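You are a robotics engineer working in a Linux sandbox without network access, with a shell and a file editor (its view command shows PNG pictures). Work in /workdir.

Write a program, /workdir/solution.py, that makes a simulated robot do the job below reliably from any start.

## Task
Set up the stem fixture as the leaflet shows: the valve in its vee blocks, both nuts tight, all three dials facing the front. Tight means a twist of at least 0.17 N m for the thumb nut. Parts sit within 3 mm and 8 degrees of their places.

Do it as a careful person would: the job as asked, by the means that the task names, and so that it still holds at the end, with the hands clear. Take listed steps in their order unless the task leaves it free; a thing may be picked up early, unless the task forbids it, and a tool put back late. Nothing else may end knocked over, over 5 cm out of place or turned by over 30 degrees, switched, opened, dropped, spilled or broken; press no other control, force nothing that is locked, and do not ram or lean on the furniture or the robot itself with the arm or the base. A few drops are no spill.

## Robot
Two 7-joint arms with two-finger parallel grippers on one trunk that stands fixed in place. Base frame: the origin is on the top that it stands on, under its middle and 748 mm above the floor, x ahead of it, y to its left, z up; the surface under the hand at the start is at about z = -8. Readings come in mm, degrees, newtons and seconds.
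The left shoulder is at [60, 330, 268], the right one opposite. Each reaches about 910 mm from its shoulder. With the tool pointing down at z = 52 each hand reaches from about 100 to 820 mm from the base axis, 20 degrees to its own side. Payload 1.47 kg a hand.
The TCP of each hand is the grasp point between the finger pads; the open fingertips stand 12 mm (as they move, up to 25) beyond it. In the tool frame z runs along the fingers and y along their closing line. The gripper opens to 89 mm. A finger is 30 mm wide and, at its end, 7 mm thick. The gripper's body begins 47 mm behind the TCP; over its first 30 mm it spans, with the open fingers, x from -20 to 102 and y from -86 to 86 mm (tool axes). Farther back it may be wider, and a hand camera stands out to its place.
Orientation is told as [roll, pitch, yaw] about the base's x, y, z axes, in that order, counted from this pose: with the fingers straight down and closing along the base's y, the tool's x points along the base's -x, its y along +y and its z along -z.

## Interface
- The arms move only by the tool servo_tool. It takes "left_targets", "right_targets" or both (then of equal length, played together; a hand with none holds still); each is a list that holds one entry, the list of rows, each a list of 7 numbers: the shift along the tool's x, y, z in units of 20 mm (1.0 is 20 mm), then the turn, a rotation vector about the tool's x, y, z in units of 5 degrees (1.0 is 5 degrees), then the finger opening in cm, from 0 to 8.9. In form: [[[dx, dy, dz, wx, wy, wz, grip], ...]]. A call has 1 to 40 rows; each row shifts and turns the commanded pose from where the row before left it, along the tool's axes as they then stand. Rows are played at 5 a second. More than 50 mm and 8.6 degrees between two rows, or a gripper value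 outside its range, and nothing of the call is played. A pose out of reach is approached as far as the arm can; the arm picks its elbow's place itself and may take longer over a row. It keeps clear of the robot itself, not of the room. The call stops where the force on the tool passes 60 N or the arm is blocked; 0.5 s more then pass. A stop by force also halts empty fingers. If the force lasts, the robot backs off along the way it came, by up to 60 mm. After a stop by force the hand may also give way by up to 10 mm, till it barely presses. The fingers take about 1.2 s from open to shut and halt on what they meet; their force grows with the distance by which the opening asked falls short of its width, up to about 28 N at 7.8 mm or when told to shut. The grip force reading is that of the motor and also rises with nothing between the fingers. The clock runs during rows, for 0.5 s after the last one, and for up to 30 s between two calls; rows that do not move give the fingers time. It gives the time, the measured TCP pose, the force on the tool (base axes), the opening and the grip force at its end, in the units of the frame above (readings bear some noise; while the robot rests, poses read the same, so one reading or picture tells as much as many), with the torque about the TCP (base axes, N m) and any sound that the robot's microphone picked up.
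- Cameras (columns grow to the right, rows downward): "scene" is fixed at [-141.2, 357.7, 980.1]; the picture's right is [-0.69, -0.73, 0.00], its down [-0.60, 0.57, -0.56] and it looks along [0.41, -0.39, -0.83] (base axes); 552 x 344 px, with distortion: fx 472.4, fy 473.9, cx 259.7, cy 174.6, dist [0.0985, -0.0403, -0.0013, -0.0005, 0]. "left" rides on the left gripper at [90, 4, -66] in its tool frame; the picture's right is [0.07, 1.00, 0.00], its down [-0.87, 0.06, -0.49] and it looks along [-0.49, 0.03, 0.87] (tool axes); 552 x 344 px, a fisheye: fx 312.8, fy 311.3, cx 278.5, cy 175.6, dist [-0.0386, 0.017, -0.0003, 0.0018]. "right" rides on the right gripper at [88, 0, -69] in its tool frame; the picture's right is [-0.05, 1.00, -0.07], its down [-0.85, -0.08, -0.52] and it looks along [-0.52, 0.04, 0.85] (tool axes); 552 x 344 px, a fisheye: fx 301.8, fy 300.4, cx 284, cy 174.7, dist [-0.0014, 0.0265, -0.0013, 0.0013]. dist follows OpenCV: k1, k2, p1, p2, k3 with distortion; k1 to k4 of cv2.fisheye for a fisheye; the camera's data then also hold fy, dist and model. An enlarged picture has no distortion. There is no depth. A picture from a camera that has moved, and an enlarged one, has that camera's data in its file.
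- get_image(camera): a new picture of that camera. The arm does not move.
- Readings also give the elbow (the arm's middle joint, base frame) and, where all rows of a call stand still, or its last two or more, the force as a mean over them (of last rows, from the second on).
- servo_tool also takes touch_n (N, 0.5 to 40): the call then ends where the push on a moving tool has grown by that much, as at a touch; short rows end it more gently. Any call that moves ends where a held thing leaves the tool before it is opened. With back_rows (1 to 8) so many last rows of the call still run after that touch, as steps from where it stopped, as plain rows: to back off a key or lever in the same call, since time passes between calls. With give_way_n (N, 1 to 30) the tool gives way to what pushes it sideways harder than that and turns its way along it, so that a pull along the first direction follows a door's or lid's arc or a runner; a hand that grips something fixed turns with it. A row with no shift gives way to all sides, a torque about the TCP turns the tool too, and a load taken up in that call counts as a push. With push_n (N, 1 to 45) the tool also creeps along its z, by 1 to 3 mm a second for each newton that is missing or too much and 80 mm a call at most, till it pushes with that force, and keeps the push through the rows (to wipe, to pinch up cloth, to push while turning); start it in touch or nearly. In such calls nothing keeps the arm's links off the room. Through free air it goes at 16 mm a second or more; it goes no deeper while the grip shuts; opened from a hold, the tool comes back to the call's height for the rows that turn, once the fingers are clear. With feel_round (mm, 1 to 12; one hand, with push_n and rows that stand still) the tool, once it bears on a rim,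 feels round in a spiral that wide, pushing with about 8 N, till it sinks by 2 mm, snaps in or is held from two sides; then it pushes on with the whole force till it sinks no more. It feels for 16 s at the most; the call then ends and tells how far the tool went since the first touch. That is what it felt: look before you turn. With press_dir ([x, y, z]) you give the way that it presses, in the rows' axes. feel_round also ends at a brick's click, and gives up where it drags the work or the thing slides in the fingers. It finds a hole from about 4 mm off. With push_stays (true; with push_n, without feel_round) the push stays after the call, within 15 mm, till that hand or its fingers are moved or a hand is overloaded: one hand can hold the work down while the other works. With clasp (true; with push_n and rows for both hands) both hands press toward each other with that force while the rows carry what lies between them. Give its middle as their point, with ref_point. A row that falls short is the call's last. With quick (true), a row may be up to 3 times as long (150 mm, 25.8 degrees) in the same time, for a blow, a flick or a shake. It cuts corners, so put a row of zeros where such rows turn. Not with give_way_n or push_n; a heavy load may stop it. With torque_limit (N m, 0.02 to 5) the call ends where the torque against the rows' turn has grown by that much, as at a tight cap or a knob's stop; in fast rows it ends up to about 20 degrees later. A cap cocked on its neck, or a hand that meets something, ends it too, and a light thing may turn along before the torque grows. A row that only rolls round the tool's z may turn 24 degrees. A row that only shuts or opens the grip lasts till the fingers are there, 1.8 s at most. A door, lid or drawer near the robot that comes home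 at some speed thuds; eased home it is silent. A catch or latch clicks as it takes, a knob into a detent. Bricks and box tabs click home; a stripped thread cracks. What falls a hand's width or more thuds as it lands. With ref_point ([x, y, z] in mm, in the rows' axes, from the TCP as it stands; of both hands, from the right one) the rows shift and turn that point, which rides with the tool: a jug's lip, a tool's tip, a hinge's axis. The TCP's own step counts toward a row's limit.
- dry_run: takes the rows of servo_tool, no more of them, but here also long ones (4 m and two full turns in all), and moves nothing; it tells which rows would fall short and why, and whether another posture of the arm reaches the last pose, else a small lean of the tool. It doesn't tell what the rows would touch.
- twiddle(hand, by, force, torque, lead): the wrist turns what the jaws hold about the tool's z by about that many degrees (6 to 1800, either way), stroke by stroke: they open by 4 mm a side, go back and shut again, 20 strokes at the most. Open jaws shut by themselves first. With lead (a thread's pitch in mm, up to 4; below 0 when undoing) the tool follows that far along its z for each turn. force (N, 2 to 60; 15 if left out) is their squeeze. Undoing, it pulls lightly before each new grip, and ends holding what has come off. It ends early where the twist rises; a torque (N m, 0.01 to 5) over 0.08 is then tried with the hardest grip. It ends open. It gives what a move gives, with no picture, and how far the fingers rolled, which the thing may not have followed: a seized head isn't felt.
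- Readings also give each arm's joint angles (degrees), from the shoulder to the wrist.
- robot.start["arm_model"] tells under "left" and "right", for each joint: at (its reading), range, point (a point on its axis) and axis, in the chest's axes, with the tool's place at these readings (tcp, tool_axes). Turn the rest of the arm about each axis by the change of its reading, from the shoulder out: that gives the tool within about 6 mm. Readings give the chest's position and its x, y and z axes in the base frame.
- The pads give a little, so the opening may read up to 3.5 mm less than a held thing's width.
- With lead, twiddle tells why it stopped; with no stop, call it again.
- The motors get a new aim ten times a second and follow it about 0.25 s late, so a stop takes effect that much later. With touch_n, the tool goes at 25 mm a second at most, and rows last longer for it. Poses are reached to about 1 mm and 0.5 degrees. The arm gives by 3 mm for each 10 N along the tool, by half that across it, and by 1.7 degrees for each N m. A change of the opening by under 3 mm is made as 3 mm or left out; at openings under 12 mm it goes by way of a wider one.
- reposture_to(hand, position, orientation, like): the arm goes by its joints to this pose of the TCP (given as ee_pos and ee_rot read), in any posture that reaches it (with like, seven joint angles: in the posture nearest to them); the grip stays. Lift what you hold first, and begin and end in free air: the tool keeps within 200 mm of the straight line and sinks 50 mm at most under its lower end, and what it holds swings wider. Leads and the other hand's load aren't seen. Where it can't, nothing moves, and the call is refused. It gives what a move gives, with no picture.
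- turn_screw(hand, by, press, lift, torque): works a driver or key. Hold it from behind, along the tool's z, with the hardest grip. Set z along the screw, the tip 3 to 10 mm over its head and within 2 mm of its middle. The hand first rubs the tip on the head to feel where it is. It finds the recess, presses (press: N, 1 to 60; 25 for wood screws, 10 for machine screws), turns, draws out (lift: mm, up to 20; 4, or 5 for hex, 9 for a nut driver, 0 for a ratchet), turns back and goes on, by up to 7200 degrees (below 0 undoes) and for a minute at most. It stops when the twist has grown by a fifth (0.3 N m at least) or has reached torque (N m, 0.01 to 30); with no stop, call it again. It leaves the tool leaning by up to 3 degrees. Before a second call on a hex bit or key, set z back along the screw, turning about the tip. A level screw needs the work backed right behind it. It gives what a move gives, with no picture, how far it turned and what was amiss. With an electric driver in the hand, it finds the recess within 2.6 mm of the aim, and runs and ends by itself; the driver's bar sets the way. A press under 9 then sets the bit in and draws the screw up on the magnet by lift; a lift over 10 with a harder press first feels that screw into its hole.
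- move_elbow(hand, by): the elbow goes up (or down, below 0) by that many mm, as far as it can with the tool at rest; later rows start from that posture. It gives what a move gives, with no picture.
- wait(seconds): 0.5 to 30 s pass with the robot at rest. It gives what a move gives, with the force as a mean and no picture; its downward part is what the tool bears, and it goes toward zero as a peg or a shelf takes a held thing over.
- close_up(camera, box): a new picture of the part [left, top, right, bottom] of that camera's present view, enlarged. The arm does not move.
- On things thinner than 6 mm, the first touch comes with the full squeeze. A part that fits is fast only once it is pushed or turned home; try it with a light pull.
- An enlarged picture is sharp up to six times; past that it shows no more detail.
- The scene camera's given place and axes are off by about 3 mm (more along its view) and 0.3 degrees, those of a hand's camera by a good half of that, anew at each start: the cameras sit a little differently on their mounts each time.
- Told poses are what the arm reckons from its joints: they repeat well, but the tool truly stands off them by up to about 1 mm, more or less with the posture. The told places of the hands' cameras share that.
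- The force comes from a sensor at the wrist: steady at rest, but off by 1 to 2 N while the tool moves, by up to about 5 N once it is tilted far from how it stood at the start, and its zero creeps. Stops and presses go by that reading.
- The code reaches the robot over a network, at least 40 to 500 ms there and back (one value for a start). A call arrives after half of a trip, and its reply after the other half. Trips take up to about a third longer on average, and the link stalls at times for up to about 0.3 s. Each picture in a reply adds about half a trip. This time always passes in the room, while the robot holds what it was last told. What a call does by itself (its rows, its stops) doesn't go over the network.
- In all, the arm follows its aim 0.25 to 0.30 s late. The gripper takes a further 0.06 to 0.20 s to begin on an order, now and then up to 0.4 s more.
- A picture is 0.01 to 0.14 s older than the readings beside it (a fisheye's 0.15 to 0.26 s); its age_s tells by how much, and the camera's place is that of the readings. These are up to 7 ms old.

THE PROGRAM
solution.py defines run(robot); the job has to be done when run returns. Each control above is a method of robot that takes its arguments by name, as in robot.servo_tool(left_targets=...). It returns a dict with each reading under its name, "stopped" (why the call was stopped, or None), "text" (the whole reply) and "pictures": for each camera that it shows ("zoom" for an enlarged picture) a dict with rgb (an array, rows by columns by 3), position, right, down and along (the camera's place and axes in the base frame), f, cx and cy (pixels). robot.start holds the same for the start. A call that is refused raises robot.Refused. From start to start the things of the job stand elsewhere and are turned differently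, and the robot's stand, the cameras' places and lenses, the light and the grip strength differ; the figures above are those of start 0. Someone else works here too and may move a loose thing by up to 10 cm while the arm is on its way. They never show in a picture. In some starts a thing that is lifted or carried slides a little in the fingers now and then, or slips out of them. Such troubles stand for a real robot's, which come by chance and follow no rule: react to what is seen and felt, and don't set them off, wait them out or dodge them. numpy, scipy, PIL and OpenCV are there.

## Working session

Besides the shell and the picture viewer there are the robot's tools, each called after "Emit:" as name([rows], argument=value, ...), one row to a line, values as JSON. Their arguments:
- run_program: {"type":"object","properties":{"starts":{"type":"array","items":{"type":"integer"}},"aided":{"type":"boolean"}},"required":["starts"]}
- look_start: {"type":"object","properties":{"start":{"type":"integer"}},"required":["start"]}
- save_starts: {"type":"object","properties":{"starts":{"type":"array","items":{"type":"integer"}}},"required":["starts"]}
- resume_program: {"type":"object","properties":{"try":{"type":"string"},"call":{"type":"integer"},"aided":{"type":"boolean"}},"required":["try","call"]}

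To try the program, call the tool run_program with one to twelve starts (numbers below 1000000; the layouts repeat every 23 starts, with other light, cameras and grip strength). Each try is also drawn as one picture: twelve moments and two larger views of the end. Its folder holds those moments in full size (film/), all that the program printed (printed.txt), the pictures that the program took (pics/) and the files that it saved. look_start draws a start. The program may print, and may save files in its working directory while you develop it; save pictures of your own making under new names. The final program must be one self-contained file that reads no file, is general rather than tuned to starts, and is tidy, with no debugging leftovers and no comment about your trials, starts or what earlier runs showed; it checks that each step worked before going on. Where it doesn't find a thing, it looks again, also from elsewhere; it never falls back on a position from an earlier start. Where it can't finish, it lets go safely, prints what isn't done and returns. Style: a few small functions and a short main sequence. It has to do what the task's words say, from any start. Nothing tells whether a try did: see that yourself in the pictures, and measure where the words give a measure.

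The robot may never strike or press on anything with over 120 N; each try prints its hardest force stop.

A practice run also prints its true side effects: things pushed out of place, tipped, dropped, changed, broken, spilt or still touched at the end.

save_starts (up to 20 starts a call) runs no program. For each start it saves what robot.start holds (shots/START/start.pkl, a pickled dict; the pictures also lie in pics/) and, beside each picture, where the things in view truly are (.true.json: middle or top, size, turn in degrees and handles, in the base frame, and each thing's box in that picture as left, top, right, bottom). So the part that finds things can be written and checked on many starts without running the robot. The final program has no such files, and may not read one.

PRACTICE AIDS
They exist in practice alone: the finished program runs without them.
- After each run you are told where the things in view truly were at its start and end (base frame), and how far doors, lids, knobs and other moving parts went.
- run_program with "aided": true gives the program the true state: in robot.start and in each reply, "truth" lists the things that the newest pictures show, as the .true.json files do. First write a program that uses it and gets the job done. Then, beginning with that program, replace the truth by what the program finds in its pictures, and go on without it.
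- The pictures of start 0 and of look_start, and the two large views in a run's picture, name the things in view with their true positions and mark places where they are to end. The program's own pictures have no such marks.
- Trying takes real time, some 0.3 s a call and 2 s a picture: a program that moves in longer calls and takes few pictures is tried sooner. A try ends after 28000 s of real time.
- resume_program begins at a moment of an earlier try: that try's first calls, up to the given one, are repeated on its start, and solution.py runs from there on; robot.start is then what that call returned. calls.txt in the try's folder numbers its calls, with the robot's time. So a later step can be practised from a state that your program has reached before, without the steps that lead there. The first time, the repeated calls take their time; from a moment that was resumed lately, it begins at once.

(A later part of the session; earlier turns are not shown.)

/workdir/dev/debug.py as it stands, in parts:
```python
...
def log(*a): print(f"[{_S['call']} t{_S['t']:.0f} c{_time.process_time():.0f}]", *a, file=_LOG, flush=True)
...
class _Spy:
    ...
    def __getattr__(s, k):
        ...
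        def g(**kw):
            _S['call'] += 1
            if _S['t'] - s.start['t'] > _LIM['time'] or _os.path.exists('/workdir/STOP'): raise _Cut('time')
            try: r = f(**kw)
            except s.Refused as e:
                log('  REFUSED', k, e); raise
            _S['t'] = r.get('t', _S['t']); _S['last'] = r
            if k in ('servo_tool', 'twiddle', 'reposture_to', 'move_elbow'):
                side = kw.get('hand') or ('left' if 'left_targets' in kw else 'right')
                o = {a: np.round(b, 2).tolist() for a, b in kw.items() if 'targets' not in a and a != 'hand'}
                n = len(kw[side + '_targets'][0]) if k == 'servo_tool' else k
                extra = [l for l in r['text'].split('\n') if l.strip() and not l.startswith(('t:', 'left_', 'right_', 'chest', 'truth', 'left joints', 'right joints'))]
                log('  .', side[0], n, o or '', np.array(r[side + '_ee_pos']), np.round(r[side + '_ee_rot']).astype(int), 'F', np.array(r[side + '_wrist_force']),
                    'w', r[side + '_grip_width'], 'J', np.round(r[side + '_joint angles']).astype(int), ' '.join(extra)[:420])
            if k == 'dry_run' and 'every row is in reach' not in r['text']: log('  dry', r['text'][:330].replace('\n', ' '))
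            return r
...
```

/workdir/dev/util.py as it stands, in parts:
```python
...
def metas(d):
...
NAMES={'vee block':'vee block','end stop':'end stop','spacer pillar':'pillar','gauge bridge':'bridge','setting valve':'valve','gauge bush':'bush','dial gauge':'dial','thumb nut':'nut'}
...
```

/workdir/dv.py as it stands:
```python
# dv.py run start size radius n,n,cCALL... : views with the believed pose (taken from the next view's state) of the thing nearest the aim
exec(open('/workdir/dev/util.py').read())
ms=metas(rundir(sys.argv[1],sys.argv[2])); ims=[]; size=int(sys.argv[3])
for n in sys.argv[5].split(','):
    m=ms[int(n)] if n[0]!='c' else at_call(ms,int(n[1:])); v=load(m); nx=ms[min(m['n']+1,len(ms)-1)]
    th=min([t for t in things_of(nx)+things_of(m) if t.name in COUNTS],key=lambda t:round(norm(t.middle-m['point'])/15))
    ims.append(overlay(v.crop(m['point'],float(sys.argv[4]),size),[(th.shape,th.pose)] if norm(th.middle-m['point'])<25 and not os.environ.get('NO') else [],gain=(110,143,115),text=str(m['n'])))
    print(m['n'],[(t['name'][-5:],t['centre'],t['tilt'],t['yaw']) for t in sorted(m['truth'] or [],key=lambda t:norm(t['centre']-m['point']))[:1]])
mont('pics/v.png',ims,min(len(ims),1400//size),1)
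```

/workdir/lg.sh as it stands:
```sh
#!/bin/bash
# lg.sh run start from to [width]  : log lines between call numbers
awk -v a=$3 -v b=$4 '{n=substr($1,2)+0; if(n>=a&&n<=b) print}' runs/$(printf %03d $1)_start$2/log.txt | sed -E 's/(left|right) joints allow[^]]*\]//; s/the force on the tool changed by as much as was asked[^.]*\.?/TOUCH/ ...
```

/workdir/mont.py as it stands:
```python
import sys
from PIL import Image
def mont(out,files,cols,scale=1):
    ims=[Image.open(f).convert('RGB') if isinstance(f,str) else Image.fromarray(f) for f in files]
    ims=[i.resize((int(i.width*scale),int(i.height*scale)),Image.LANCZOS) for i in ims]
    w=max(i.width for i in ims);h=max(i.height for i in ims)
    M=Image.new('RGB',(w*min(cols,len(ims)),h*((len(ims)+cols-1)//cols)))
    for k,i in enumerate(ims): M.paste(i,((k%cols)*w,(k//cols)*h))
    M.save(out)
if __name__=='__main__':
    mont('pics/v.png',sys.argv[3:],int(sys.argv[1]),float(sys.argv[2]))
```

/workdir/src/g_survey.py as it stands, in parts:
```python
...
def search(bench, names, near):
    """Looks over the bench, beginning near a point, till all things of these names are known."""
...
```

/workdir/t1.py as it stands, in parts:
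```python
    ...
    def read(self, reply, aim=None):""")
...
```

```bash
cd /workdir && F='refine|plan_move| err | pic |track'; echo 12; ./lg.sh 19 12 878 901 190 | grep -vE "$F"; echo 3; J=1 ./lg.sh 19 3 678 682 330 | grep -vE "$F"; J=1 ./lg.sh 19 3 719 722 330 | grep -vE "$F"; echo 11; grep -E "passed|over 60|60 N" runs/019_start11/log.txt | cut -c1-400
```

```text
12
[880] . r 14 [304.2 -253.1 236.8] [-4 -8 -20] F [-0.5 1.8 0.5] w 88.2 
[882] check_seat [right dial(307.0 -266.5 103.4|x85 z0/107)] -> None cpu 2.2
[886] . r 21 [305.3 -260.1 205.2] [4 1 -148] F [-0.4 2.1 0.7] w 88.2 
[887] . r 21 [306.8 -266.4 169.4] [0 0 85] F [-0.6 1.8 0.6] w 88.2 
[888] . r 1 [306.8 -266.3 169.4] [0 0 85] F [-0.5 1.9 0.5] w 26.2 
[889] . r 1 [307. -266. 164.5] [0 0 85] F [-0.4 1.9 0.4] w 26.2 
[890] . r 12 {'touch_n': 4} [306.9 -266.5 119.5] [0 0 85] F [-0.5 2. 0.6] w 26.2 
[891] . r 1 [307.8 -266.5 119.9] [0 0 85] F [2. 1.3 0.5] w 17.5 
[892] . r 24 [307.4 -266.4 119.8] [0 0 -29] F [1.5 3.7 0.7] w 17.5 right hand out of reach, approached as far as the arm can: row 16 (row 16: the arm would meet the robot's body; short by 0.
[893] . r 1 [307.4 -266.6 120. ] [0 0 -29] F [-0.6 0.9 1.5] w 27.0 
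[894] . r 5 [306.9 -266.4 122.2] [0 0 -29] F [-0.4 1.8 0.5] w 27.0 right hand out of reach, approached as far as the arm can: row 1 (row 1: the arm would meet the robot's body; short by 8.0 
[895] . r 1 [306.4 -266.9 123.1] [0 0 -29] F [-0.6 -0.7 2. ] w 88.2 
[898] . r move_elbow {'by': 300} [306.4 -266.7 123. ] [0 0 -29] F [-0.6 -0.6 2.2] w 88.2 right hand out of reach, approached as far as the arm can: row 1
[899] dry right hand would fall short: row 1 (row 1: the arm would meet the robot's body; short by 40.0 mm and 0.0 degrees; another posture of the arm reaches the last pose)
[899] MISHAP the right arm cannot get out of the way
[900] . r move_elbow {'by': 300} [306.3 -266.6 123. ] [0 0 -29] F [-0.8 -0.5 2.1] w 88.2 right hand out of reach, approached as far as the arm can: row 1
[901] dry right hand would fall short: row 1 (row 1: the arm would meet the robot's body; short by 40.0 mm and 0.0 degrees; another posture of the arm reaches the last pose)
[901] MISHAP the right arm cannot get out of the way
3
[681] . r 28 [307.8 73.8 191.5] [0 0 -4] F [0.1 -0.4 0.6] w 87.6 J [8 5 51 119 -4 58 -114] 
[681] MISHAP the arm fell short
[719] . r 11 {'touch_n': 4} [163.7 -279.2 30.9] [1 46 54] F [-0.2 0.9 -0.3] w 46.8 J [-44 -48 99 159 36 76 134] 
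[720] . r 1 [163.6 -279.2 31. ] [1 46 54] F [0.2 0.8 0.2] w 35.9 J [-44 -48 99 159 36 76 134] 
[721] . r 3 [163.3 -279.3 36.5] [1 46 54] F [0.2 0.9 -2.3] w 35.9 J [-42 -48 97 159 36 77 134] right hand out of reach, approached as far as the arm can: row 2 (row 2: the arm would meet the robot's body; short by 7.0 mm and 0.0 degrees)
[721] MISHAP the arm fell short
[722] . r 1 [163.4 -279.3 36.5] [1 46 54] F [0.2 1. -2.1] w 35.9 J [-42 -48 97 159 36 77 134] 
11
[536 t1141 c72]   . l 24 {'push_n': 8, 'press_dir': [-0.38, -0.0, 0.92]} [536.2 -33.7 107.1] [  0  22 153] F [-1.9  0.3  0.4] w 19.6 J [ 27  22  10 118 -22  19  28] stops so far: 1, the hardest at 60 N stopped in row 7 (left hand): the force on the tool passed its limit at 60 N (the readings are from after the stop); the commanded pose is now the measured one
[537 t1143 c72]   . l 1  [536.2 -33.7 107. ] [  0  22 153] F [-1.2  0.1 -0.3] w 28.5 J [ 27  22  10 118 -22  19  28] stops so far: 1, the hardest at 60 N
[538 t1144 c72]   . l 5  [535.9 -33.3 162.3] [  0  22 153] F [-1.1  0.  -0.2] w 28.5 J [ 25  16  13 116 -17  27  24] stops so far: 1, the hardest at 60 N
[539 t1146 c72]   . l 1  [536.1 -33.3 162.4] [  0  22 153] F [-0.9  0.1 -0.3] w 88.1 J [ 25  16  13 116 -17  27  24] stops so far: 1, the hardest at 60 N
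[543 t1154 c76]   . l 5  [500.3  45.2 274.5] [ -6  17 139] F [-0.9  0.3 -0.2] w 88.4 J [ 19  -4  15 119  -4  46  -4] stops so far: 1, the hardest at 60 N
[544 t1156 c76]   . l 5  [444.7 132.  385.2] [ -8  10 122] F [-0.9  0.2  0.1] w 88.1 J [ 18 -18   8 113   1  73 -31] stops so far: 1, the hardest at 60 N
[545 t1157 c76]   . l 5  [376.5 204.1 496.6] [ -6   3 105] F [-0.9  0.3 -0.2] w 88.1 J [ 20 -24   2  96  -1 100 -53] stops so far: 1, the hardest at 60 N
[546 t1159 c76]   . l 5  [299.  261.1 607.9] [-1  0 88] F [-0.9  0.5 -0.1] w 88.1 J [ 22 -16  -3  64  -2 132 -74] stops so far: 1, the hardest at 60 N
[547 t1160 c76]   . l 2  [282.4 270.8 608.5] [ 0  0 85] F [-0.8  0.4  0. ] w 88.1 J [ 23 -18  -4  64  -2 134 -78] stops so far: 1, the hardest at 60 N
[551 t1168 c77]   . r 30  [ 859.5 -210.    79.8] [   0   45 -164] F [1.1 2.  1.4] w 88.4 J [  8  58   3  73  28   4 -34] stops so far: 1, the hardest at 60 N
[554 t1171 c77]   . r 1  [ 859.7 -210.5   80.2] [   0   45 -165] F [1.4 2.  1.3] w 28.9 J [  8  58   3  73  28   5 -34] stops so far: 1, the hardest at 60 N
[555 t1172 c77]   . r 1  [ 858.8 -211.2   75.2] [   0   45 -165] F [1.4 2.1 1.5] w 28.9 J [  8  59   4  73  28   4 -34] stops so far: 1, the hardest at 60 N
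[556 t1175 c77]   . r 12 {'touch_n': 4} [ 858.6 -211.5   30.1] [   0   45 -165] F [1.3 1.7 1.7] w 28.9 J [  6  65   6  70  28   1 -36] stops so far: 1, the hardest at 60 N
[557 t1176 c77]   . r 1  [ 858.4 -211.2   29.8] [   0   45 -165] F [1.3 1.9 1.6] w 20.4 J [  6  65   6  70  28   1 -36] stops so far: 1, the hardest at 60 N
[558 t1177 c77]   . r 3  [ 858.1 -211.    49.9] [   0   45 -165] F [1.2 2.  1.1] w 20.4 J [  7  62   5  72  28   2 -35] stops so far: 1, the hardest at 60 N
[560 t1184 c77]   . r 27  [249.6   0.3  48.8] [  0  45 180] F [1.3 1.6 1.1] w 20.4 J [ 90   7 -12 150 -77  44 147] stops so far: 1, the hardest at 60 N
[563 t1187 c77]   . r 1  [249.5   0.1  49.6] [  0  46 180] F [1.3 1.8 1.3] w 20.4 J [ 90   7 -12 150 -78  44 147] stops so far: 1, the hardest at 60 N
[564 t1190 c77]   . r 10 {'touch_n': 3.5} [249.3   0.6  29.8] [  0  46 180] F [1.4 1.7 1.6] w 20.4 J [ 94  12 -16 149 -80  42 151] stops so far: 1, the hardest at 60 N stopped in row 10 (right hand): the force on the tool changed by as much as was asked; the commanded pose now lies on the row's line, as far along as the tool got
[565 t1191 c77]   . r 1  [249.3   0.6  29.7] [  0  46 180] F [1.4 1.6 1.4] w 29.2 J [ 94  12 -15 149 -80  42 151] stops so far: 1, the hardest at 60 N
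[566 t1192 c77]   . r 5  [248.8  -0.3  84.9] [  0  46 180] F [1.5 1.7 1.2] w 29.2 J [ 93   0 -14 151 -72  47 140] stops so far: 1, the hardest at 60 N
[567 t1194 c77]   . r 1  [248.8  -0.1  84.7] [  0  46 180] F [1.4 1.5 1.1] w 88.4 J [ 94   0 -14 151 -72  47 140] stops so far: 1, the hardest at 60 N
[573 t1201 c77]   . r 18  [260.3   1.3  84.1] [   0    0 -118] F [0.  0.  0.2] w 88.4 J [ 87  -2 -29 145  -1  36  -2] stops so far: 1, the hardest at 60 N
[576 t1204 c77]   . r 1  [260.2   1.3  84.1] [   0    0 -118] F [-0.1 -0.1  0.2] w 29.2 J [ 87  -2 -29 145  -2  36  -2] stops so far: 1, the hardest at 60 N
[577 t1205 c77]   . r 1  [261.    0.2  79.2] [   0    0 -118] F [ 0.  -0.2  0.4] w 29.2 J [ 87   0 -29 145   0  35  -3] stops so far: 1, the hardest at 60 N
[578 t1208 c77]   . r 12 {'touch_n': 4} [260.7  -0.2  34.5] [   0    0 -118] F [ 0.  -0.2  0.4] w 29.2 J [ 86   8 -26 146   8  27  -9] stops so far: 1, the hardest at 60 N
[579 t1209 c77]   . r 1  [260.7  -0.2  35.4] [   0    0 -118] F [ 0.  -0.2  0.3] w 20.0 J [ 86   8 -26 146   7  27  -8] stops so far: 1, the hardest at 60 N
[580 t1211 c78]   . r 3  [261.    0.   55.1] [   0    0 -118] F [ 0.  -0.2 -0.2] w 20.0 J [ 86   4 -27 146   3  31  -6] stops so far: 1, the hardest at 60 N
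[582 t1215 c78]   . r 16  [620.5 -39.9 130.1] [   0    0 -169] F [-0.2 -0.1  0.2] w 20.0 J [ 53  43 -37  80  27  66   1] stops so far: 1, the hardest at 60 N
[585 t1217 c78]   . r 1  [620.  -40.  129.7] [   0    1 -169] F [ 0.  -0.1 -0.1] w 20.0 J [ 55  42 -38  82  27  64   2] stops so far: 1, the hardest at 60 N
[586 t1221 c78]   . r 13 {'touch_n': 3.5} [619.3 -40.1 104. ] [   0    1 -170] F [-0.1 -0.3  0.9] w 20.0 J [ 55  44 -38  84  29  61   1] stops so far: 1, the hardest at 60 N stopped in row 13 (right hand): the force on the tool changed by as much as was asked; the commanded pose now lies on the row's line, as far along as the tool got
[587 t1222 c78]   . r 1  [619.3 -40.1 103.9] [   0    1 -170] F [ 0.  -0.1  0.3] w 28.9 J [ 55  44 -38  84  29  61   1] stops so far: 1, the hardest at 60 N
[588 t1223 c78]   . r 5  [618.9 -40.  159.4] [   0    1 -170] F [ 0.  -0.2  0.1] w 28.9 J [ 55  40 -39  80  26  68   3] stops so far: 1, the hardest at 60 N
[589 t1225 c78]   . r 1  [619.  -39.9 159.2] [   0    1 -170] F [ 0.1 -0.2  0.1] w 88.4 J [ 55  40 -39  80  26  68   3] stops so far: 1, the hardest at 60 N
[593 t1232 c80]   . r 10  [ 567.9 -149.   121.3] [-16  33 173] F [0.8 1.5 1.2] w 88.4 J [ 39  13 -10 132  78  -3 -47] stops so far: 1, the hardest at 60 N
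[597 t1237 c80]   . r 16  [ 641.9 -123.6  151.9] [   2    1 -140] F [-0.2 -0.1  0.1] w 88.4 J [ 43  35 -30  87  17  62 -31] stops so far: 1, the hardest at 60 N
[603 t1247 c84]   . r 17  [ 650.8 -118.1   90.8] [ -3  16 -44] F [-0.2 -0.2 -0.2] w 88.4 J [  20   49   -7   66   18   77 -128] stops so far: 1, the hardest at 60 N
[606 t1254 c88]   . r 1  [ 650.8 -118.1   90.9] [ -3  16 -44] F [-0.1 -0.2 -0.2] w 25.9 J [  20   49   -7   66   18   76 -128] stops so far: 1, the hardest at 60 N
[607 t1255 c88]   . r 1  [ 653.3 -115.9   85.7] [ -3  14 -44] F [-0.1 -0.3  0. ] w 25.9 J [  20   50   -8   66   17   76 -127] stops so far: 1, the hardest at 60 N
[608 t1258 c88]   . r 12 {'touch_n': 4} [ 650.8 -117.1   40. ] [ -3  15 -44] F [-0.1 -0.2  0. ] w 25.9 J [  20   52   -7   69   17   70 -128] stops so far: 1, the hardest at 60 N
[609 t1259 c88]   . r 1  [ 650.7 -117.1   39.9] [ -3  15 -44] F [ 0.  -0.2  0.2] w 17.8 J [  20   52   -7   69   17   70 -128] stops so far: 1, the hardest at 60 N
[610 t1261 c88]   . r 3  [ 650.3 -117.4   60.1] [ -3  14 -44] F [ 0.  -0.3 -0.8] w 17.8 J [  20   50   -7   69   17   72 -128] stops so far: 1, the hardest at 60 N
[612 t1266 c88]   . r 20  [262.6   5.4  61.4] [   0   15 -120] F [-0.1  0.7  0.1] w 17.8 J [ 57  -1   2 158   1   9  -2] stops so far: 1, the hardest at 60 N
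[615 t1269 c88]   . r 1  [263.2   6.3  61.2] [   0   14 -120] F [0.2 0.9 0.4] w 17.8 J [ 57  -1   2 157   3  10  -3] stops so far: 1, the hardest at 60 N
[616 t1272 c88]   . r 11 {'touch_n': 3.5} [263.    5.8  40.4] [   0   14 -120] F [0.  0.9 1. ] w 17.8 J [ 57   4   2 157   4   5  -4] stops so far: 1, the hardest at 60 N stopped in row 11 (right hand): the force on the tool changed by as much as was asked; the commanded pose now lies on the row's line, as far along as the tool got
[617 t1273 c88]   . r 1  [263.    5.7  40.3] [   0   14 -120] F [0.  0.8 0.7] w 26.3 J [ 57   4   2 157   4   5  -4] stops so far: 1, the hardest at 60 N
[618 t1274 c88]   . r 5  [263.    4.4  95.9] [   0   14 -120] F [0.  0.7 0.4] w 26.6 J [ 56  -8   2 156   3  18  -3] stops so far: 1, the hardest at 60 N
[619 t1276 c88]   . r 1  [263.1   4.5  95.7] [   0   14 -120] F [0.  0.8 0.3] w 88.1 J [ 56  -8   2 156   3  18  -3] stops so far: 1, the hardest at 60 N
[623 t1284 c91]   . r 15  [264.3 -12.9 153.2] [  3   1 -40] F [-0.3  0.   0.3] w 88.1 J [ 65 -14  -8 145  -2  46 -82] stops so far: 1, the hardest at 60 N
[627 t1290 c91]   . r 18  [253.6 -58.5 140.6] [ -19   13 -145] F [-0.1  1.2  0.6] w 88.1 J [ 53 -30  -4 166  27  30  -9] stops so far: 1, the hardest at 60 N
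[633 t1298 c95]   . r 12  [275.4  23.   82.2] [  -4  -30 -118] F [ 0.7 -1.6 -0.5] w 88.1 J [ 55  25   3 108   1  77  -3] stops so far: 1, the hardest at 60 N
[636 t1304 c97]   . r 1  [275.6  23.   82.5] [  -4  -30 -118] F [ 0.9 -1.6 -0.4] w 26.3 J [ 55  25   3 108   1  77  -3] stops so far: 1, the hardest at 60 N
[637 t1305 c97]   . r 1  [277.3  21.4  77. ] [  -4  -30 -118] F [ 0.7 -1.6 -0.3] w 26.3 J [ 55  25   3 109   0  76  -4] stops so far: 1, the hardest at 60 N
[638 t1308 c97]   . r 12 {'touch_n': 4} [274.9  23.5  31.5] [  -4  -30 -117] F [ 0.7 -1.6 -0.5] w 26.3 J [ 56  30   2 110   1  70  -4] stops so far: 1, the hardest at 60 N
[639 t1309 c97]   . r 1  [275.3  23.8  33. ] [  -4  -30 -117] F [ 0.7 -1.4  1.5] w 17.8 J [ 56  30   2 110   1  70  -5] stops so far: 1, the hardest at 60 N
[640 t1310 c97]   . r 3  [275.6  23.3  52.4] [  -4  -30 -117] F [ 0.7 -1.5 -1.1] w 17.8 J [ 56  28   2 110   1  73  -4] stops so far: 1, the hardest at 60 N
[642 t1315 c97]   . r 17  [581.2 -51.5 174.8] [  0  45 -78] F [0.8 1.8 0.1] w 17.8 J [  10   26    4  100   50   63 -115] stops so far: 1, the hardest at 60 N
[645 t1318 c98]   . r 1  [580.8 -51.4 174.4] [  0  47 -79] F [ 0.8  1.8 -0.1] w 17.8 J [  10   26    4  101   52   64 -116] stops so far: 1, the hardest at 60 N
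[646 t1322 c98]   . r 23 {'touch_n': 3.5} [580.9 -51.8 140.7] [  0  47 -79] F [0.6 1.2 0.3] w 17.8 J [  10   29    5  102   53   61 -120] stops so far: 1, the hardest at 60 N stopped in row 16 (right hand): the force on the tool changed by as much as was asked; the commanded pose now lies on the row's line, as far along as the tool got
[647 t1327 c98]   . r 24 {'push_n': 8, 'press_dir': [-0.73, -0.0, 0.69]} [580.9 -52.1 120.9] [  0  47 -79] F [-2.7 -1.3  7.3] w 17.8 J [   8   31    6  102   53   59 -121] stops so far: 1, the hardest at 60 N
[648 t1329 c98]   . r 1  [580.7 -52.  120.9] [  0  47 -79] F [0.8 1.9 0.4] w 26.3 J [   8   31    6  102   54   59 -121] stops so far: 1, the hardest at 60 N
[649 t1330 c98]   . r 5  [580.3 -52.  171.7] [  0  47 -79] F [0.7 2.  0.3] w 26.3 J [   8   26    6  101   51   63 -116] stops so far: 1, the hardest at 60 N
[650 t1332 c98]   . r 1  [580.3 -51.8 171.6] [  0  47 -79] F [0.7 2.  0.3] w 88.4 J [   8   26    6  101   51   63 -116] stops so far: 1, the hardest at 60 N
[654 t1340 c99]   . r 25  [529.6 -92.6 221.1] [-30  -4 136] F [0.5 1.8 0.9] w 88.4 J [ 24  -3   0 132  32  28  44] stops so far: 1, the hardest at 60 N
[660 t1349 c100]   . r 25  [578.7 -36.8 173.1] [  0   0 -80] F [ 0.2 -0.1  0.3] w 88.4 J [ 23  27   8  90  -4  63 -68] stops so far: 1, the hardest at 60 N
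[661 t1351 c100]   . r 1  [578.4 -36.3 172.6] [  0   0 -80] F [ 0.  -0.2  0.2] w 26.3 J [ 23  27   8  90  -4  63 -68] stops so far: 1, the hardest at 60 N
[662 t1352 c100]   . r 1  [578.6 -36.3 167.6] [  0   0 -80] F [ 0.  -0.3  0.1] w 26.3 J [ 23  28   8  90  -4  63 -68] stops so far: 1, the hardest at 60 N
[663 t1355 c100]   . r 12 {'touch_n': 4} [578.3 -36.7 123.3] [  0   0 -80] F [ 0.  -0.2  0.3] w 26.3 J [ 23  30   8  94  -5  57 -68] stops so far: 1, the hardest at 60 N
[664 t1356 c100]   . r 1  [578.4 -36.7 123.3] [  0   0 -80] F [-0.1 -0.2  0.3] w 17.8 J [ 23  30   8  94  -5  57 -68] stops so far: 1, the hardest at 60 N
[665 t1359 c100]   . r 10  [578.4 -36.8 123.2] [ 0  0 -4] F [ 0.  -0.2  0.3] w 17.8 J [  12   32   22   94  -14   57 -138] stops so far: 1, the hardest at 60 N
[666 t1360 c100]   . r 1  [578.3 -36.7 123.2] [ 0  0 -4] F [ 0.  -0.1  0.2] w 26.3 J [  12   32   22   94  -14   57 -138] stops so far: 1, the hardest at 60 N
[667 t1361 c100]   . r 5  [578.2 -36.6 178.7] [ 0  0 -4] F [-0.2 -0.2  0. ] w 26.3 J [  11   28   23   90  -12   65 -139] stops so far: 1, the hardest at 60 N
[668 t1363 c100]   . r 1  [578.3 -36.9 178.4] [ 0  0 -4] F [-0.1 -0.2  0.1] w 88.1 J [  11   28   23   90  -12   65 -139] stops so far: 1, the hardest at 60 N
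[672 t1372 c101]   . r 28  [ 158.8 -602.8  324.8] [   0    0 -170] F [ 0.2 -0.3  0.2] w 88.1 J [-48 -39 -16 133  -9  85 -70] stops so far: 1, the hardest at 60 N
[674 t1374 c101]   . l 5  [352.  226.9 549.2] [-1 -2 88] F [-0.5 -0.1  0.6] w 88.4 J [ 23 -17  -1  78  -2 118 -71] stops so far: 1, the hardest at 60 N
[675 t1375 c101]   . l 5  [430.5 156.6 450.6] [-4 -3 91] F [-1.   0.1  0.3] w 88.4 J [ 24 -11   3  92  -4  96 -62] stops so far: 1, the hardest at 60 N
[676 t1377 c101]   . l 5  [496.7  69.4 352.6] [-8 -3 95] F [-0.7  0.   0.7] w 88.4 J [ 26   2   8  95  -7  78 -50] stops so far: 1, the hardest at 60 N
[677 t1379 c101]   . l 6  [548.4 -30.8 233.3] [-11  -2  98] F [-0.4  0.   0.2] w 88.1 J [ 32  22  10  89 -15  64 -36] stops so far: 1, the hardest at 60 N
[681 t1385 c104]   . l 5  [573.1  66.9 184.1] [-16  14 107] F [-1.  -0.4 -0.1] w 88.4 J [ 21  11   7 119  -6  30 -40] stops so far: 1, the hardest at 60 N
[682 t1387 c104]   . l 4  [579.1 139.8 116.5] [-20  24 112] F [-0.3 -0.9  0.2] w 88.1 J [  8  13  13 136  11   1 -54] stops so far: 1, the hardest at 60 N
[686 t1390 c104]   . l 5  [596.6 123.1 127.6] [ -5  21 142] F [-0.5 -0.3  0.4] w 88.1 J [ 24  16  -3 123   6  20 -21] stops so far: 1, the hardest at 60 N
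[687 t1392 c104]   . l 5  [616.5 100.3 137.5] [  2   8 174] F [-0.5  0.1  0. ] w 88.1 J [ 30  25  -9 102   5  44  13] stops so far: 1, the hardest at 60 N
[688 t1393 c104]   . l 5  [632.7  82.  142.6] [  -2    1 -160] F [-0.5  0.2  0.3] w 88.1 J [ 36  36 -15  82   7  64  39] stops so far: 1, the hardest at 60 N
[694 t1400 c107]   . l 5  [637.7  90.4 126.6] [  -1    2 -136] F [-0.5  0.3  0.3] w 88.1 J [ 38  37 -20  84  10  61  61] stops so far: 1, the hardest at 60 N
[695 t1402 c107]   . l 5  [643.9 101.5  99.7] [   1    3 -105] F [-0.5  0.   0.6] w 88.1 J [ 41  40 -25  85  14  57  89] stops so far: 1, the hardest at 60 N
[696 t1403 c107]   . l 4  [647.4 108.5  76.8] [  2   3 -87] F [-0.4  0.1  0.5] w 88.1 J [ 43  43 -28  86  18  55 105] stops so far: 1, the hardest at 60 N
[699 t1409 c111]   . l 1  [647.6 108.4  77.2] [  2   3 -87] F [-0.5  0.3  0.4] w 45.5 J [ 43  43 -28  86  18  55 105] stops so far: 1, the hardest at 60 N
[700 t1410 c111]   . l 1  [644.4 109.5  73.2] [  3   1 -87] F [-0.5  0.4  0.3] w 45.5 J [ 42  41 -27  90  20  51 102] stops so far: 1, the hardest at 60 N
[701 t1413 c111]   . l 12 {'touch_n': 4} [647.6 110.9  26.5] [  3   0 -87] F [-0.5  0.4  0.5] w 45.5 J [ 40  46 -24  90  22  46 101] stops so far: 1, the hardest at 60 N
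[702 t1415 c111]   . l 1  [647.8 110.8  26.9] [  3   0 -87] F [-0.5  0.3  0.8] w 35.9 J [ 40  46 -25  90  22  46 101] stops so far: 1, the hardest at 60 N
[703 t1416 c111]   . l 3  [648.  110.4  46.7] [  3   0 -87] F [-0.3  0.4 -0.2] w 35.9 J [ 41  44 -25  90  21  48 102] stops so far: 1, the hardest at 60 N
[705 t1418 c111]   . l 6  [586.2  63.   96.2] [   2    1 -113] F [-0.7 -0.1 -0.1] w 35.9 J [ 46  32 -22  99  13  50  86] stops so far: 1, the hardest at 60 N
[706 t1420 c111]   . l 5  [506.1  19.3 138.1] [   1    1 -144] F [-0.3  0.5  0.2] w 35.9 J [ 50  19 -16 109   6  51  67] stops so far: 1, the hardest at 60 N
[707 t1422 c111]   . l 5  [423.6  -8.8 137.3] [   0    1 -176] F [-0.3  0.1  0.1] w 35.9 J [ 53  11 -10 120   2  49  46] stops so far: 1, the hardest at 60 N
[708 t1424 c111]   . l 5  [344.  -19.8  94.8] [  0   0 152] F [-0.4  0.5  0. ] w 35.9 J [ 54   8  -3 132   1  40  22] stops so far: 1, the hardest at 60 N
[709 t1426 c111]   . l 7  [268.4 -16.3  46.3] [  0   0 120] F [-0.2  0.3 -0.2] w 35.9 J [ 56   8   3 143   0  30  -1] stops so far: 1, the hardest at 60 N
[712 t1428 c111]   . l 1  [269.4 -17.1  46.2] [  0  -1 120] F [-0.4  0.7 -0.1] w 35.9 J [ 56   8   3 142  -1  31   0] stops so far: 1, the hardest at 60 N
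[713 t1431 c111]   . l 10 {'touch_n': 3.5} [269.7 -16.9  27.9] [  0  -1 120] F [-0.6  0.3  0.6] w 35.9 J [ 60  11  -1 141   0  29  -2] stops so far: 1, the hardest at 60 N stopped in row 10 (left hand): the force on the tool changed by as much as was asked; the commanded pose now lies on the row's line, as far along as the tool got
[714 t1432 c111]   . l 1  [269.  -16.2  27.7] [  0  -1 120] F [-0.6  0.3  0.3] w 46.2 J [ 60  11  -1 142   0  29  -2] stops so far: 1, the hardest at 60 N
[715 t1434 c111]   . l 5  [269.3 -16.   82.7] [  0  -1 120] F [-0.3  0.5  0.4] w 46.2 J [ 59   3   0 140   0  38  -2] stops so far: 1, the hardest at 60 N
[716 t1436 c111]   . l 1  [269.2 -16.1  83. ] [  0  -1 120] F [-0.1  0.4  0.4] w 88.4 J [ 59   3   0 140   0  38  -2] stops so far: 1, the hardest at 60 N
[720 t1442 c114]   . l 5  [262.2 -14.  100.8] [  0  -1 145] F [-0.4  0.3  0.3] w 88.4 J [ 59  -1   0 141   0  41  25] stops so far: 1, the hardest at 60 N
[721 t1443 c114]   . l 5  [254.4 -10.7 118. ] [  0   0 176] F [-0.6  0.4  0.3] w 88.4 J [ 58  -5   2 142   0  43  57] stops so far: 1, the hardest at 60 N
[722 t1445 c114]   . l 5  [246.4  -9.4 136.1] [   0    1 -152] F [-0.4  0.5  0.3] w 88.4 J [ 56  -8   5 142   0  46  89] stops so far: 1, the hardest at 60 N
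[723 t1446 c114]   . l 3  [242.7  -8.4 138.6] [   0    1 -140] F [-0.6  0.6  0.6] w 88.4 J [ 55  -9   7 142   0  47 102] stops so far: 1, the hardest at 60 N
[727 t1450 c114]   . l 5  [246.5  -4.7 138.7] [   0    1 -166] F [-0.5  0.6  0.2] w 88.4 J [ 56  -9   5 143   0  46  75] stops so far: 1, the hardest at 60 N
[728 t1451 c114]   . l 5  [252.3  -0.4 138.5] [  0   0 162] F [-0.6  0.7  0.4] w 88.4 J [ 58  -9   2 143   0  46  42] stops so far: 1, the hardest at 60 N
[729 t1453 c114]   . l 5  [257.5   4.5 138. ] [  0   0 130] F [-0.4  0.8  0.6] w 88.4 J [ 64  -9  -5 143  -1  46   9] stops so far: 1, the hardest at 60 N
[730 t1455 c114]   . l 5  [263.3   8.9 138.5] [ 0  0 98] F [-0.6  0.5  0.4] w 88.4 J [ 65 -10  -7 143  -1  46 -24] stops so far: 1, the hardest at 60 N
[731 t1456 c114]   . l 5  [268.8  13.5 138.3] [ 0  1 66] F [-0.4  0.3  0.4] w 88.4 J [ 66 -10 -10 144  -2  46 -57] stops so far: 1, the hardest at 60 N
[732 t1458 c114]   . l 5  [271.9  17.3 138.4] [ 0  1 40] F [-0.5  0.6  0.3] w 88.4 J [ 68 -10 -12 144  -2  46 -83] stops so far: 1, the hardest at 60 N
[738 t1465 c117]   . l 5  [271.9   6.9 125.5] [ 8 -6 64] F [-0.4  0.7  0.4] w 88.4 J [ 66   0 -10 134  -1  56 -58] stops so far: 1, the hardest at 60 N
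[739 t1466 c117]   . l 5  [269.8  -7.2 103.2] [  7 -21  94] F [-0.2  0.9  0.4] w 88.4 J [ 73  13 -14 121   0  68 -26] stops so far: 1, the hardest at 60 N
[740 t1468 c117]   . l 5  [268.6 -16.9  80.2] [ -5 -31 121] F [-0.5  0.8  0.2] w 88.4 J [ 75  25 -15 110   2  77  -2] stops so far: 1, the hardest at 60 N
[743 t1474 c120]   . l 1  [268.5 -16.7  80.5] [ -5 -32 121] F [-0.5  0.8  0. ] w 46.2 J [ 75  25 -15 110   2  78  -2] stops so far: 1, the hardest at 60 N
[744 t1475 c120]   . l 1  [266.2 -17.8  75.8] [ -3 -30 120] F [-0.5  0.8  0.3] w 46.2 J [ 74  24 -15 111   3  75  -3] stops so far: 1, the hardest at 60 N
[745 t1478 c120]   . l 12 {'touch_n': 4} [267.7 -17.5  30. ] [ -3 -30 120] F [-0.4  1.   0.4] w 46.2 J [ 73  30 -14 112   4  69  -3] stops so far: 1, the hardest at 60 N
[746 t1479 c120]   . l 1  [267.8 -17.6  30.3] [ -3 -30 120] F [-0.4  0.9  0.5] w 35.5 J [ 73  30 -14 112   4  69  -3] stops so far: 1, the hardest at 60 N
[747 t1480 c120]   . l 3  [267.5 -17.1  50.4] [ -3 -30 120] F [-0.3  0.8 -0.4] w 35.5 J [ 73  27 -14 112   3  72  -3] stops so far: 1, the hardest at 60 N
[749 t1483 c120]   . l 6  [319.5 -28.2 114.1] [  2 -10 122] F [-0.3  0.8 -0.2] w 35.5 J [ 68  12 -16 121   5  58  -8] stops so far: 1, the hardest at 60 N
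[750 t1484 c120]   . l 5  [387.7 -33.7 127.7] [  5  14 126] F [-0.4 -0.1  0.2] w 35.5 J [ 63   5 -16 134  17  29 -22] stops so far: 1, the hardest at 60 N
[751 t1486 c120]   . l 5  [460.2 -28.2 181.2] [  5  40 130] F [-0.9 -0.7 -0.5] w 35.5 J [ 57   2 -12 135  68   8 -70] stops so far: 1, the hardest at 60 N
[752 t1488 c120]   . l 5  [519.6 -15.1 161.7] [  0  60 131] F [-1.4 -1.7 -0.8] w 35.5 J [  59   11  -23  128  144   23 -149] stops so far: 1, the hardest at 60 N
[755 t1491 c121]   . l 1  [519.8 -15.6 161.7] [  1  59 132] F [-1.2 -1.7 -0.6] w 35.5 J [  59   11  -23  128  144   22 -148] stops so far: 1, the hardest at 60 N
[756 t1496 c121]   . l 23 {'touch_n': 3.5} [520.3 -16.6 108.9] [  1  59 132] F [-1.1 -1.   0.3] w 35.5 J [  59   19  -24  128  150   29 -152] stops so far: 1, the hardest at 60 N stopped in row 23 (left hand): the force on the tool changed by as much as was asked; the commanded pose now lies on the row's line, as far along as the tool got
[757 t1497 c121]   . l 1  [520.3 -16.6 108.8] [  1  59 132] F [-1.  -1.5 -0.1] w 46.2 J [  59   19  -24  128  150   29 -152] stops so far: 1, the hardest at 60 N
[758 t1499 c121]   . l 5  [521.  -17.5 164.3] [  1  59 132] F [-0.8 -1.8  0. ] w 46.2 J [  59   11  -23  127  144   21 -147] stops so far: 1, the hardest at 60 N
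[759 t1500 c121]   . l 1  [520.6 -16.5 164.1] [  1  60 133] F [-0.8 -1.6 -0.1] w 87.7 J [  59   11  -23  127  145   21 -148] stops so far: 1, the hardest at 60 N
[763 t1504 c122]   . l 5  [522.8 -21.1 192.2] [-14  39 111] F [-0.8 -1.1  0.4] w 87.7 J [ 59   8 -17 128  62   6 -81] stops so far: 1, the hardest at 60 N
[764 t1506 c122]   . l 5  [525.7 -25.1 219.7] [-12  13  94] F [-0.3  0.2  0.3] w 87.7 J [ 66  12 -30 111  11  41 -55] stops so far: 1, the hardest at 60 N
[765 t1508 c122]   . l 5  [528.4 -29.3 236.3] [-4 -4 80] F [-0.2  0.7  0.4] w 87.7 J [ 63  25 -30  86   8  70 -67] stops so far: 1, the hardest at 60 N
```

```bash
cd /workdir && sed -i "s/'left joints', 'right joints'))\]/'left joints', 'right joints', 'stops so far'))]/" dev/debug.py && sed -i 's/s\/ +\/ \/g;/s\/stops so far: [0-9]+, the hardest at [0-9]+ N\/\/; s\/ +\/ \/g;/' lg.sh && F='refine|plan_move| err | pic |track'; J=1 ./lg.sh 19 12 880 898 420 | grep -E "^\[(880|886|887|891|892|898)\]"; ./lg.sh 19 11 528 536 150 | grep -vE "$F"; grep -h -o "row [0-9]*: the arm would [a-z' ]*\|row [0-9]*: [a-z' 0-9]*" runs/01[689]_*/log.txt | sed -E 's/row [0-9]+: //' | sort | uniq -c
```

```text
[880] . r 14 [304.2 -253.1 236.8] [-4 -8 -20] F [-0.5 1.8 0.5] w 88.2 J [18 -49 5 156 -5 70 -136] 
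[880] err [0.2 -0.1 0.3]
[886] . r 21 [305.3 -260.1 205.2] [4 1 -148] F [-0.4 2.1 0.7] w 88.2 J [-14 -52 29 158 20 69 -34] 
[887] . r 21 [306.8 -266.4 169.4] [0 0 85] F [-0.6 1.8 0.6] w 88.2 J [-43 -66 50 158 45 80 69] 
[887] err [-0.2 0.1 -1. ]
[891] . r 1 [307.8 -266.5 119.9] [0 0 85] F [2. 1.3 0.5] w 17.5 J [-43 -63 59 163 53 72 68] 
[892] . r 24 [307.4 -266.4 119.8] [0 0 -29] F [1.5 3.7 0.7] w 17.5 J [-50 -74 63 162 60 82 175] right hand out of reach, approached as far as the arm can: row 16 (row 16: the arm would meet the robot's body; short by 0.0 mm and 6.0 degrees)
[892] err [0.4 0.1 -0.6]
[898] . r move_elbow {'by': 300} [306.4 -266.7 123. ] [0 0 -29] F [-0.6 -0.6 2.2] w 88.2 J [-50 -74 62 162 59 83 175] right hand out of reach, approached as far as the arm can: row 1
[529] . l 6 [610.7 -9.7 148.2] [0 22 141] F [-1.1 -0.1 -0.5] w 20.0 
[530] . l move_elbow {'by': 300} [610.7 -9.7 147.9] [0 22 141] F [-1.1 -0.2 -0.5] w 20.0 left hand out of reach, approached as far as the arm can: row
[531] . l 4 [535.8 -34.5 134. ] [0 23 146] F [-1.2 -0.1 -0.7] w 20.0 
[533] in_hand [[4.16 bush(536.4 -34.3 101.4|x11 z0/141) left 20.13 (710.1 40.3 38.7|x-46 z157/-46) (535.8 -33.6 106.7|x-34 z158/-34)] v85 (-12.6 -0.2 
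[533] drift [-0.5 -0. 0. ] -0.25
[534] . l 1 [535.8 -33.5 133.8] [0 22 146] F [-1. -0.2 -0.3] w 20.0 
[535] . l 13 {'touch_n': 3.5} [535.7 -33.7 115.6] [0 22 146] F [-0.8 -0.1 0.5] w 20.0 @10 TOUCH
[536] . l 24 {'push_n': 8, 'press_dir': [-0.38, -0.0, 0.92]} [536.2 -33.7 107.1] [0 22 153] F [-1.9 0.3 0.4] w 19.6 @7 the force on the tool passed it
[536] work_home [[4.16 bush(536.4 -34.3 101.4|x11 z0/141) left 20.13 (710.1 40.3 38.7|x-46 z157/-46) (535.8 -33.6 106.7|x-34 z158/-34)] (-12.4 -0.1 30
     53 joint 1
      4 joint 1 at its end 
      2 joint 4 at its end 
     11 the arm is stretched
     53 the arm would meet the other arm
     99 the arm would meet the robot's body
```

```bash
cd /workdir && cat > wh.py <<'E'
import re,glob,sys,collections
C=collections.defaultdict(collections.Counter)
for f in sum([glob.glob(f'runs/{int(r):03d}_*/log.txt') for r in sys.argv[1:]],[]):
    seq=''
    for l in open(f):
        if 'feel_round' in l: seq+='f'
        elif 'push_n' in l: seq+='t'
        elif '] work_home' in l:
            n=re.search(r'\[\[[\d.]+ ([a-z ]+)\(',l).group(1); C[n][(seq or '-')+('' if '-> True' in l else '!'+f.split('/')[1]+l.split()[0])]+=1; seq=''
for n,c in C.items(): print(n,dict(c))
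E
python3 wh.py 18 19;  F='refine|plan_move| err | pic |track'; echo 1; ./lg.sh 19 1 496 519 170 | grep -vE "$F"; echo 22; ./lg.sh 19 22 626 637 170 | grep -vE "$F"; echo 19; ./lg.sh 19 19 918 921 300 | grep -vE "$F"
```

```text
vee block {'f': 17, '-': 20, 'f!018_start22[214': 1, 'f!018_start19[170': 1, 'f!018_start19[176': 1, 'f!018_start19[182': 1}
end stop {'ttft': 2, '-': 20, 't': 13, 'ttft!018_start20[188': 1, 'ttft!018_start20[197': 1}
valve {'-': 11, 'f': 6, 'f!019_start11[302': 1}
pillar {'t': 11, '-': 10, 'ttf': 3, 'tt': 9}
bridge {'-': 13, 'f': 3}
nut {'-': 18, 't': 12, 'tt': 1, 'ttf': 1}
bush {'t': 38, '-': 10}
dial {'t': 9, '-': 33, 'ttft': 1, 'ttf': 1}
1
[496] . r 1 [424.2 -22.5 22. ] [0 38 175] F [-0.1 -0.4 0.3] w 37.6 
[497] . r 3 [424.2 -22.9 42.8] [0 38 175] F [-0.3 -0.4 -0.7] w 37.6 
[499] . r 31 [269.8 18.2 159.7] [0 -52 -5] F [-0.1 -0.5 -0.8] w 37.6 
[501] in_hand [[4.46 dial(292.7 16.5 153.9|x-95 z4/-13) right 37.39 (424.4 -22.7 22.3|x-5 z142/-5) (269.0 18.5 105.7|x175 z128/-5)] v83 (-9.7 0.1 21.5|x-90 z128/-180)] ->
[501] drift [0.6 -0.1 0. ] 0.01
[502] . r 1 [268.9 18.5 159.6] [-1 -56 -4] F [-0.3 -0.7 -0.9] w 37.6 
[503] . r 24 {'touch_n': 3.5} [270.6 18.9 142.2] [-1 -56 -4] F [-0.4 -0.4 0.5] w 37.6 @9 TOUCH
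[504] . r 24 {'push_n': 8, 'press_dir': [0.83, 0.01, 0.56]} [269.3 19.9 141.6] [-1 -57 -4] F [-1. -1.2 7.8] w 37.6 
[505] . r 24 {'push_n': 8, 'press_dir': [0.84, 0.01, 0.55]} [268.5 19.7 141.6] [-1 -56 -4] F [-0.3 -0.6 5.8] w 37.6 
[506] . r 3 {'push_n': 10, 'feel_round': 3, 'press_dir': [0.83, 0.01, 0.55]} [269.8 21.9 101. ] [-1 -55 -4] F [-0.3 -0.7 1. ] w 37.6 the right tool went since the first t
[506] work_home [[4.46 dial(292.7 16.5 153.9|x-95 z4/-13) right 37.39 (424.4 -22.7 22.3|x-5 z142/-5) (269.0 18.5 105.7|x175 z128/-5)] (-9.7 0.2 21.6|x-90 z124/-179) (269.
[507] . r 1 [269.8 21.9 100.9] [-1 -55 -4] F [-0.4 -0.5 0.1] w 46.4 
[508] . r 5 [270.1 22.3 156. ] [-1 -55 -4] F [-0.2 -0.6 0. ] w 46.4 
[509] . r 1 [270.2 22.4 155.8] [-1 -55 -4] F [-0.2 -0.6 -0.2] w 88.0 
[513] . r 10 [238.4 -16.5 218.6] [22 -12 -38] F [-0.2 -0.4 -0.1] w 88.0 
[517] . r 22 [333.5 -7.2 224.7] [-16 -16 -161] F [-0.4 -0.4 -0.3] w 88.0 
[519] MISHAP the dial does not sit at its place
22
[628] . r 12 [410.9 -572.2 75.5] [0 44 167] F [0.1 0.1 -0.2] w 87.6 
[630] small dial True [0.64 (419.0 -573.6 4.2|x77 z90/167)]
[630] small dial False [0.64 (419.1 -573.6 4.4|x77 z90/167)]
[630] small dial True [0.54 (418.4 -574.4 0.1|x77 z93/167)]
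[630] small dial False [0.57 (419.9 -574.6 1.2|x77 z102/167)]
[630] confirm [dial(418.6 -574.1 2.5|x77 z89/167) [v123 v124 v125]] -> None cpu 2.9
[631] . r 1 [410.7 -571.9 75. ] [1 44 167] F [0. 0.3 -0.4] w 46.4 
[632] . r 1 [411.1 -572. 69.8] [1 44 167] F [-0.1 0.1 -0.2] w 46.4 
[633] . r 12 {'touch_n': 4} [411.4 -572.3 24.8] [0 44 167] F [-0.1 0.1 -0.1] w 46.4 
[634] . r 1 [411.3 -572.2 24.9] [0 44 167] F [-0.2 0.1 -0.1] w 0.0 
[635] . r 1 [411.3 -572.2 24.8] [0 44 167] F [-0.2 0. -0.2] w 46.0 
[636] . r 5 [411.1 -572. 79.9] [0 44 167] F [0. 0.3 -0.5] w 46.0 
[637] . r 1 [411.5 -572. 79.8] [0 44 167] F [0.2 0. -0.6] w 87.6 
[637] MISHAP the fingers did not get hold of the dial
[637] free_spot [dial(223.3 -391.2 11.6|x-113 z75/53)] -> [340. 80. -6.9]
19
[918] . l 12 {'touch_n': 4} [517.9 279.9 31.2] [-1 37 179] F [-0.4 0.3 -0.7] w 48.0 
[919] . l 1 [517.8 279.8 31.2] [-1 37 179] F [-0.3 0.2 -0.7] w 39.7 
[920] . l 3 [518.2 280.2 50. ] [-1 37 179] F [-0.1 0. -1.2] w 39.7 
[921] dry left hand would fall short: row 25, 26, 27 (row 25: joint 1, 2 at its end (1 is at the shoulder); short by 9.0 mm and 4.0 degrees; another posture of the arm reaches the last pose)
[921] MISHAP the place is out of reach
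```

```bash
cd /workdir && ./lg.sh 19 1 501 501 120 | grep refine | head -5; ./lg.sh 19 1 510 519 120 | grep refine | sort -k4 -r | head -4; python3 dv.py 19 1 270 65 c495,c501,c512,c516,c519
```

```text
[501] refine in_hand 0.44 shift [1. -0.1 0.3] turn [0.4 0.4 0.1]
[501] refine in_hand 0.44 shift [-2.7 0.2 3.4] turn [0.4 0.3 0. ]
[501] refine in_hand 0.43 shift [-1.3 0.1 -2.8] turn [0.4 0.3 0.1]
[501] refine in_hand 0.38 shift [-4.4 0.3 0.8] turn [-0.1 -3.8 0. ]
[501] refine in_hand 0.44 shift [3.2 -0.2 3.4] turn [0.4 1.3 0.1]
[511] refine seat 0.22 shift [-0.2 -0.4 -0.8] turn [-0.5 -0.7 1.9]
[511] refine seat 0.19 shift [0.7 0.5 0.1] turn [-1. 1.3 -1. ]
[511] refine seat 0.18 shift [0.1 -0.2 -0.8] turn [-0.4 -0.2 0.5]
[515] refine seat 0.17 shift [0.3 -0.3 0.3] turn [-0.3 -0.9 1.8]
82 [('gauge', [447.0, -25.0, -1.0], 90, 85.0)]
83 [('gauge', [293.0, 17.0, 137.0], 0, -95.0)]
84 [(' bush', [292.0, 17.0, 69.0], 0, 161.0)]
85 [(' bush', [292.0, 17.0, 69.0], 0, 161.0)]
86 [(' bush', [292.0, 17.0, 69.0], 0, 161.0)]
```

View /workdir/pics/v.png

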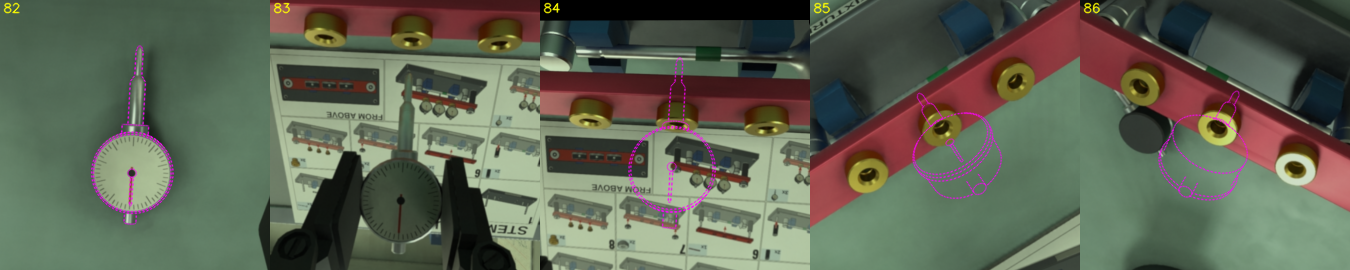

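```bash
cd /workdir && cat ih2.py; cat > t3.py <<'E'
exec(open('/workdir/dev/util.py').read())
import re,collections
R=collections.defaultdict(list)
for d in sorted(glob.glob('runs/018_*')+glob.glob('runs/019_*')):
    ms=metas(d)
    for l in open(d+'/log.txt'):
        if '] in_hand' not in l: continue
        g=re.search(r'\[\[[\d.]+ ([a-z ]+)\(([-\d. ]+)\|x-?\d+ z(\d+)/(-?\d+)\).* v(\d+) ',l); name=g[1]; c=np.array(g[2].split(),float); m=ms[int(g[5])]
        tr=[t for t in m['truth'] or [] if NAMES[t['name']]==name and norm(t['centre']-c)<35]
        if tr and (int(g[3])<25): R[name].append((round(tr[0]['tilt']),int(g[3]),d[6:8]+':'+d[14:]+':'+g[5]))
for n,r in R.items(): print(n,len(r),[x for x in r if max(x[:2])>2 and x[0]<90])
E
python3 t3.py
```

```text
# ih2.py run starts : in-hand prior and estimate against truth (tool frame x, z)
exec(open('/workdir/dev/util.py').read())
import re,collections
R=collections.defaultdict(list)
for st in sys.argv[2:]:
    ms=metas(rundir(sys.argv[1],st))
    for l in open(rundir(sys.argv[1],st)+'/log.txt'):
        if '] in_hand' in l:
            ps=re.findall(r'\(([-\d.]+) ([-\d.]+) ([-\d.]+)\|x(-?\d+) z(-?\d+)/(-?\d+)\)',l); a,b=[np.array(p,float) for p in ps[-2:]]
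            z=lambda p:np.array([np.sin(np.radians(p[4]))*np.cos(np.radians(p[5])),np.sin(np.radians(p[4]))*np.sin(np.radians(p[5])),np.cos(np.radians(p[4]))])
            n=re.search(r'\d ([a-z ]+)\(',l)[1]; m=ms[int(re.search(r' v(\d+) ',l)[1])]; sh=shape_of(n,m['scale'])
            tr=[apply(inv(m['tool']),t['centre']) for t in m['truth'] or [] if NAMES[t['name']]==n]
            if not tr: continue
            ca,cb=[p[:3]+z(p)*sh.middle[2] for p in (a,b)]; t=min(tr,key=lambda c:norm(c-ca))
            R[n].append((f"{st}:{m['n']}",ca-t,cb-t))
for n,r in R.items():
    A,B=np.array([x[1] for x in r]),np.array([x[2] for x in r])
    print(n,len(r),'prior',A.mean(0),A.std(0),'est',B.mean(0),B.std(0))
    if n in os.environ.get('V',''): print('   ','; '.join('%s %s>%s'%(t,a[::2].round(1),b[::2].round(1)) for t,a,b in r))Traceback (most recent call last):
  File "/workdir/t3.py", line 8, in <module>
    g=re.search(r'\[\[[\d.]+ ([a-z ]+)\(([-\d. ]+)\|x-?\d+ z(\d+)/(-?\d+)\).* v(\d+) ',l); name=g[1]; c=np.array(g[2].split(),float); m=ms[int(g[5])]
                                                                                                ~^^^
TypeError: 'NoneType' object is not subscriptable
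```

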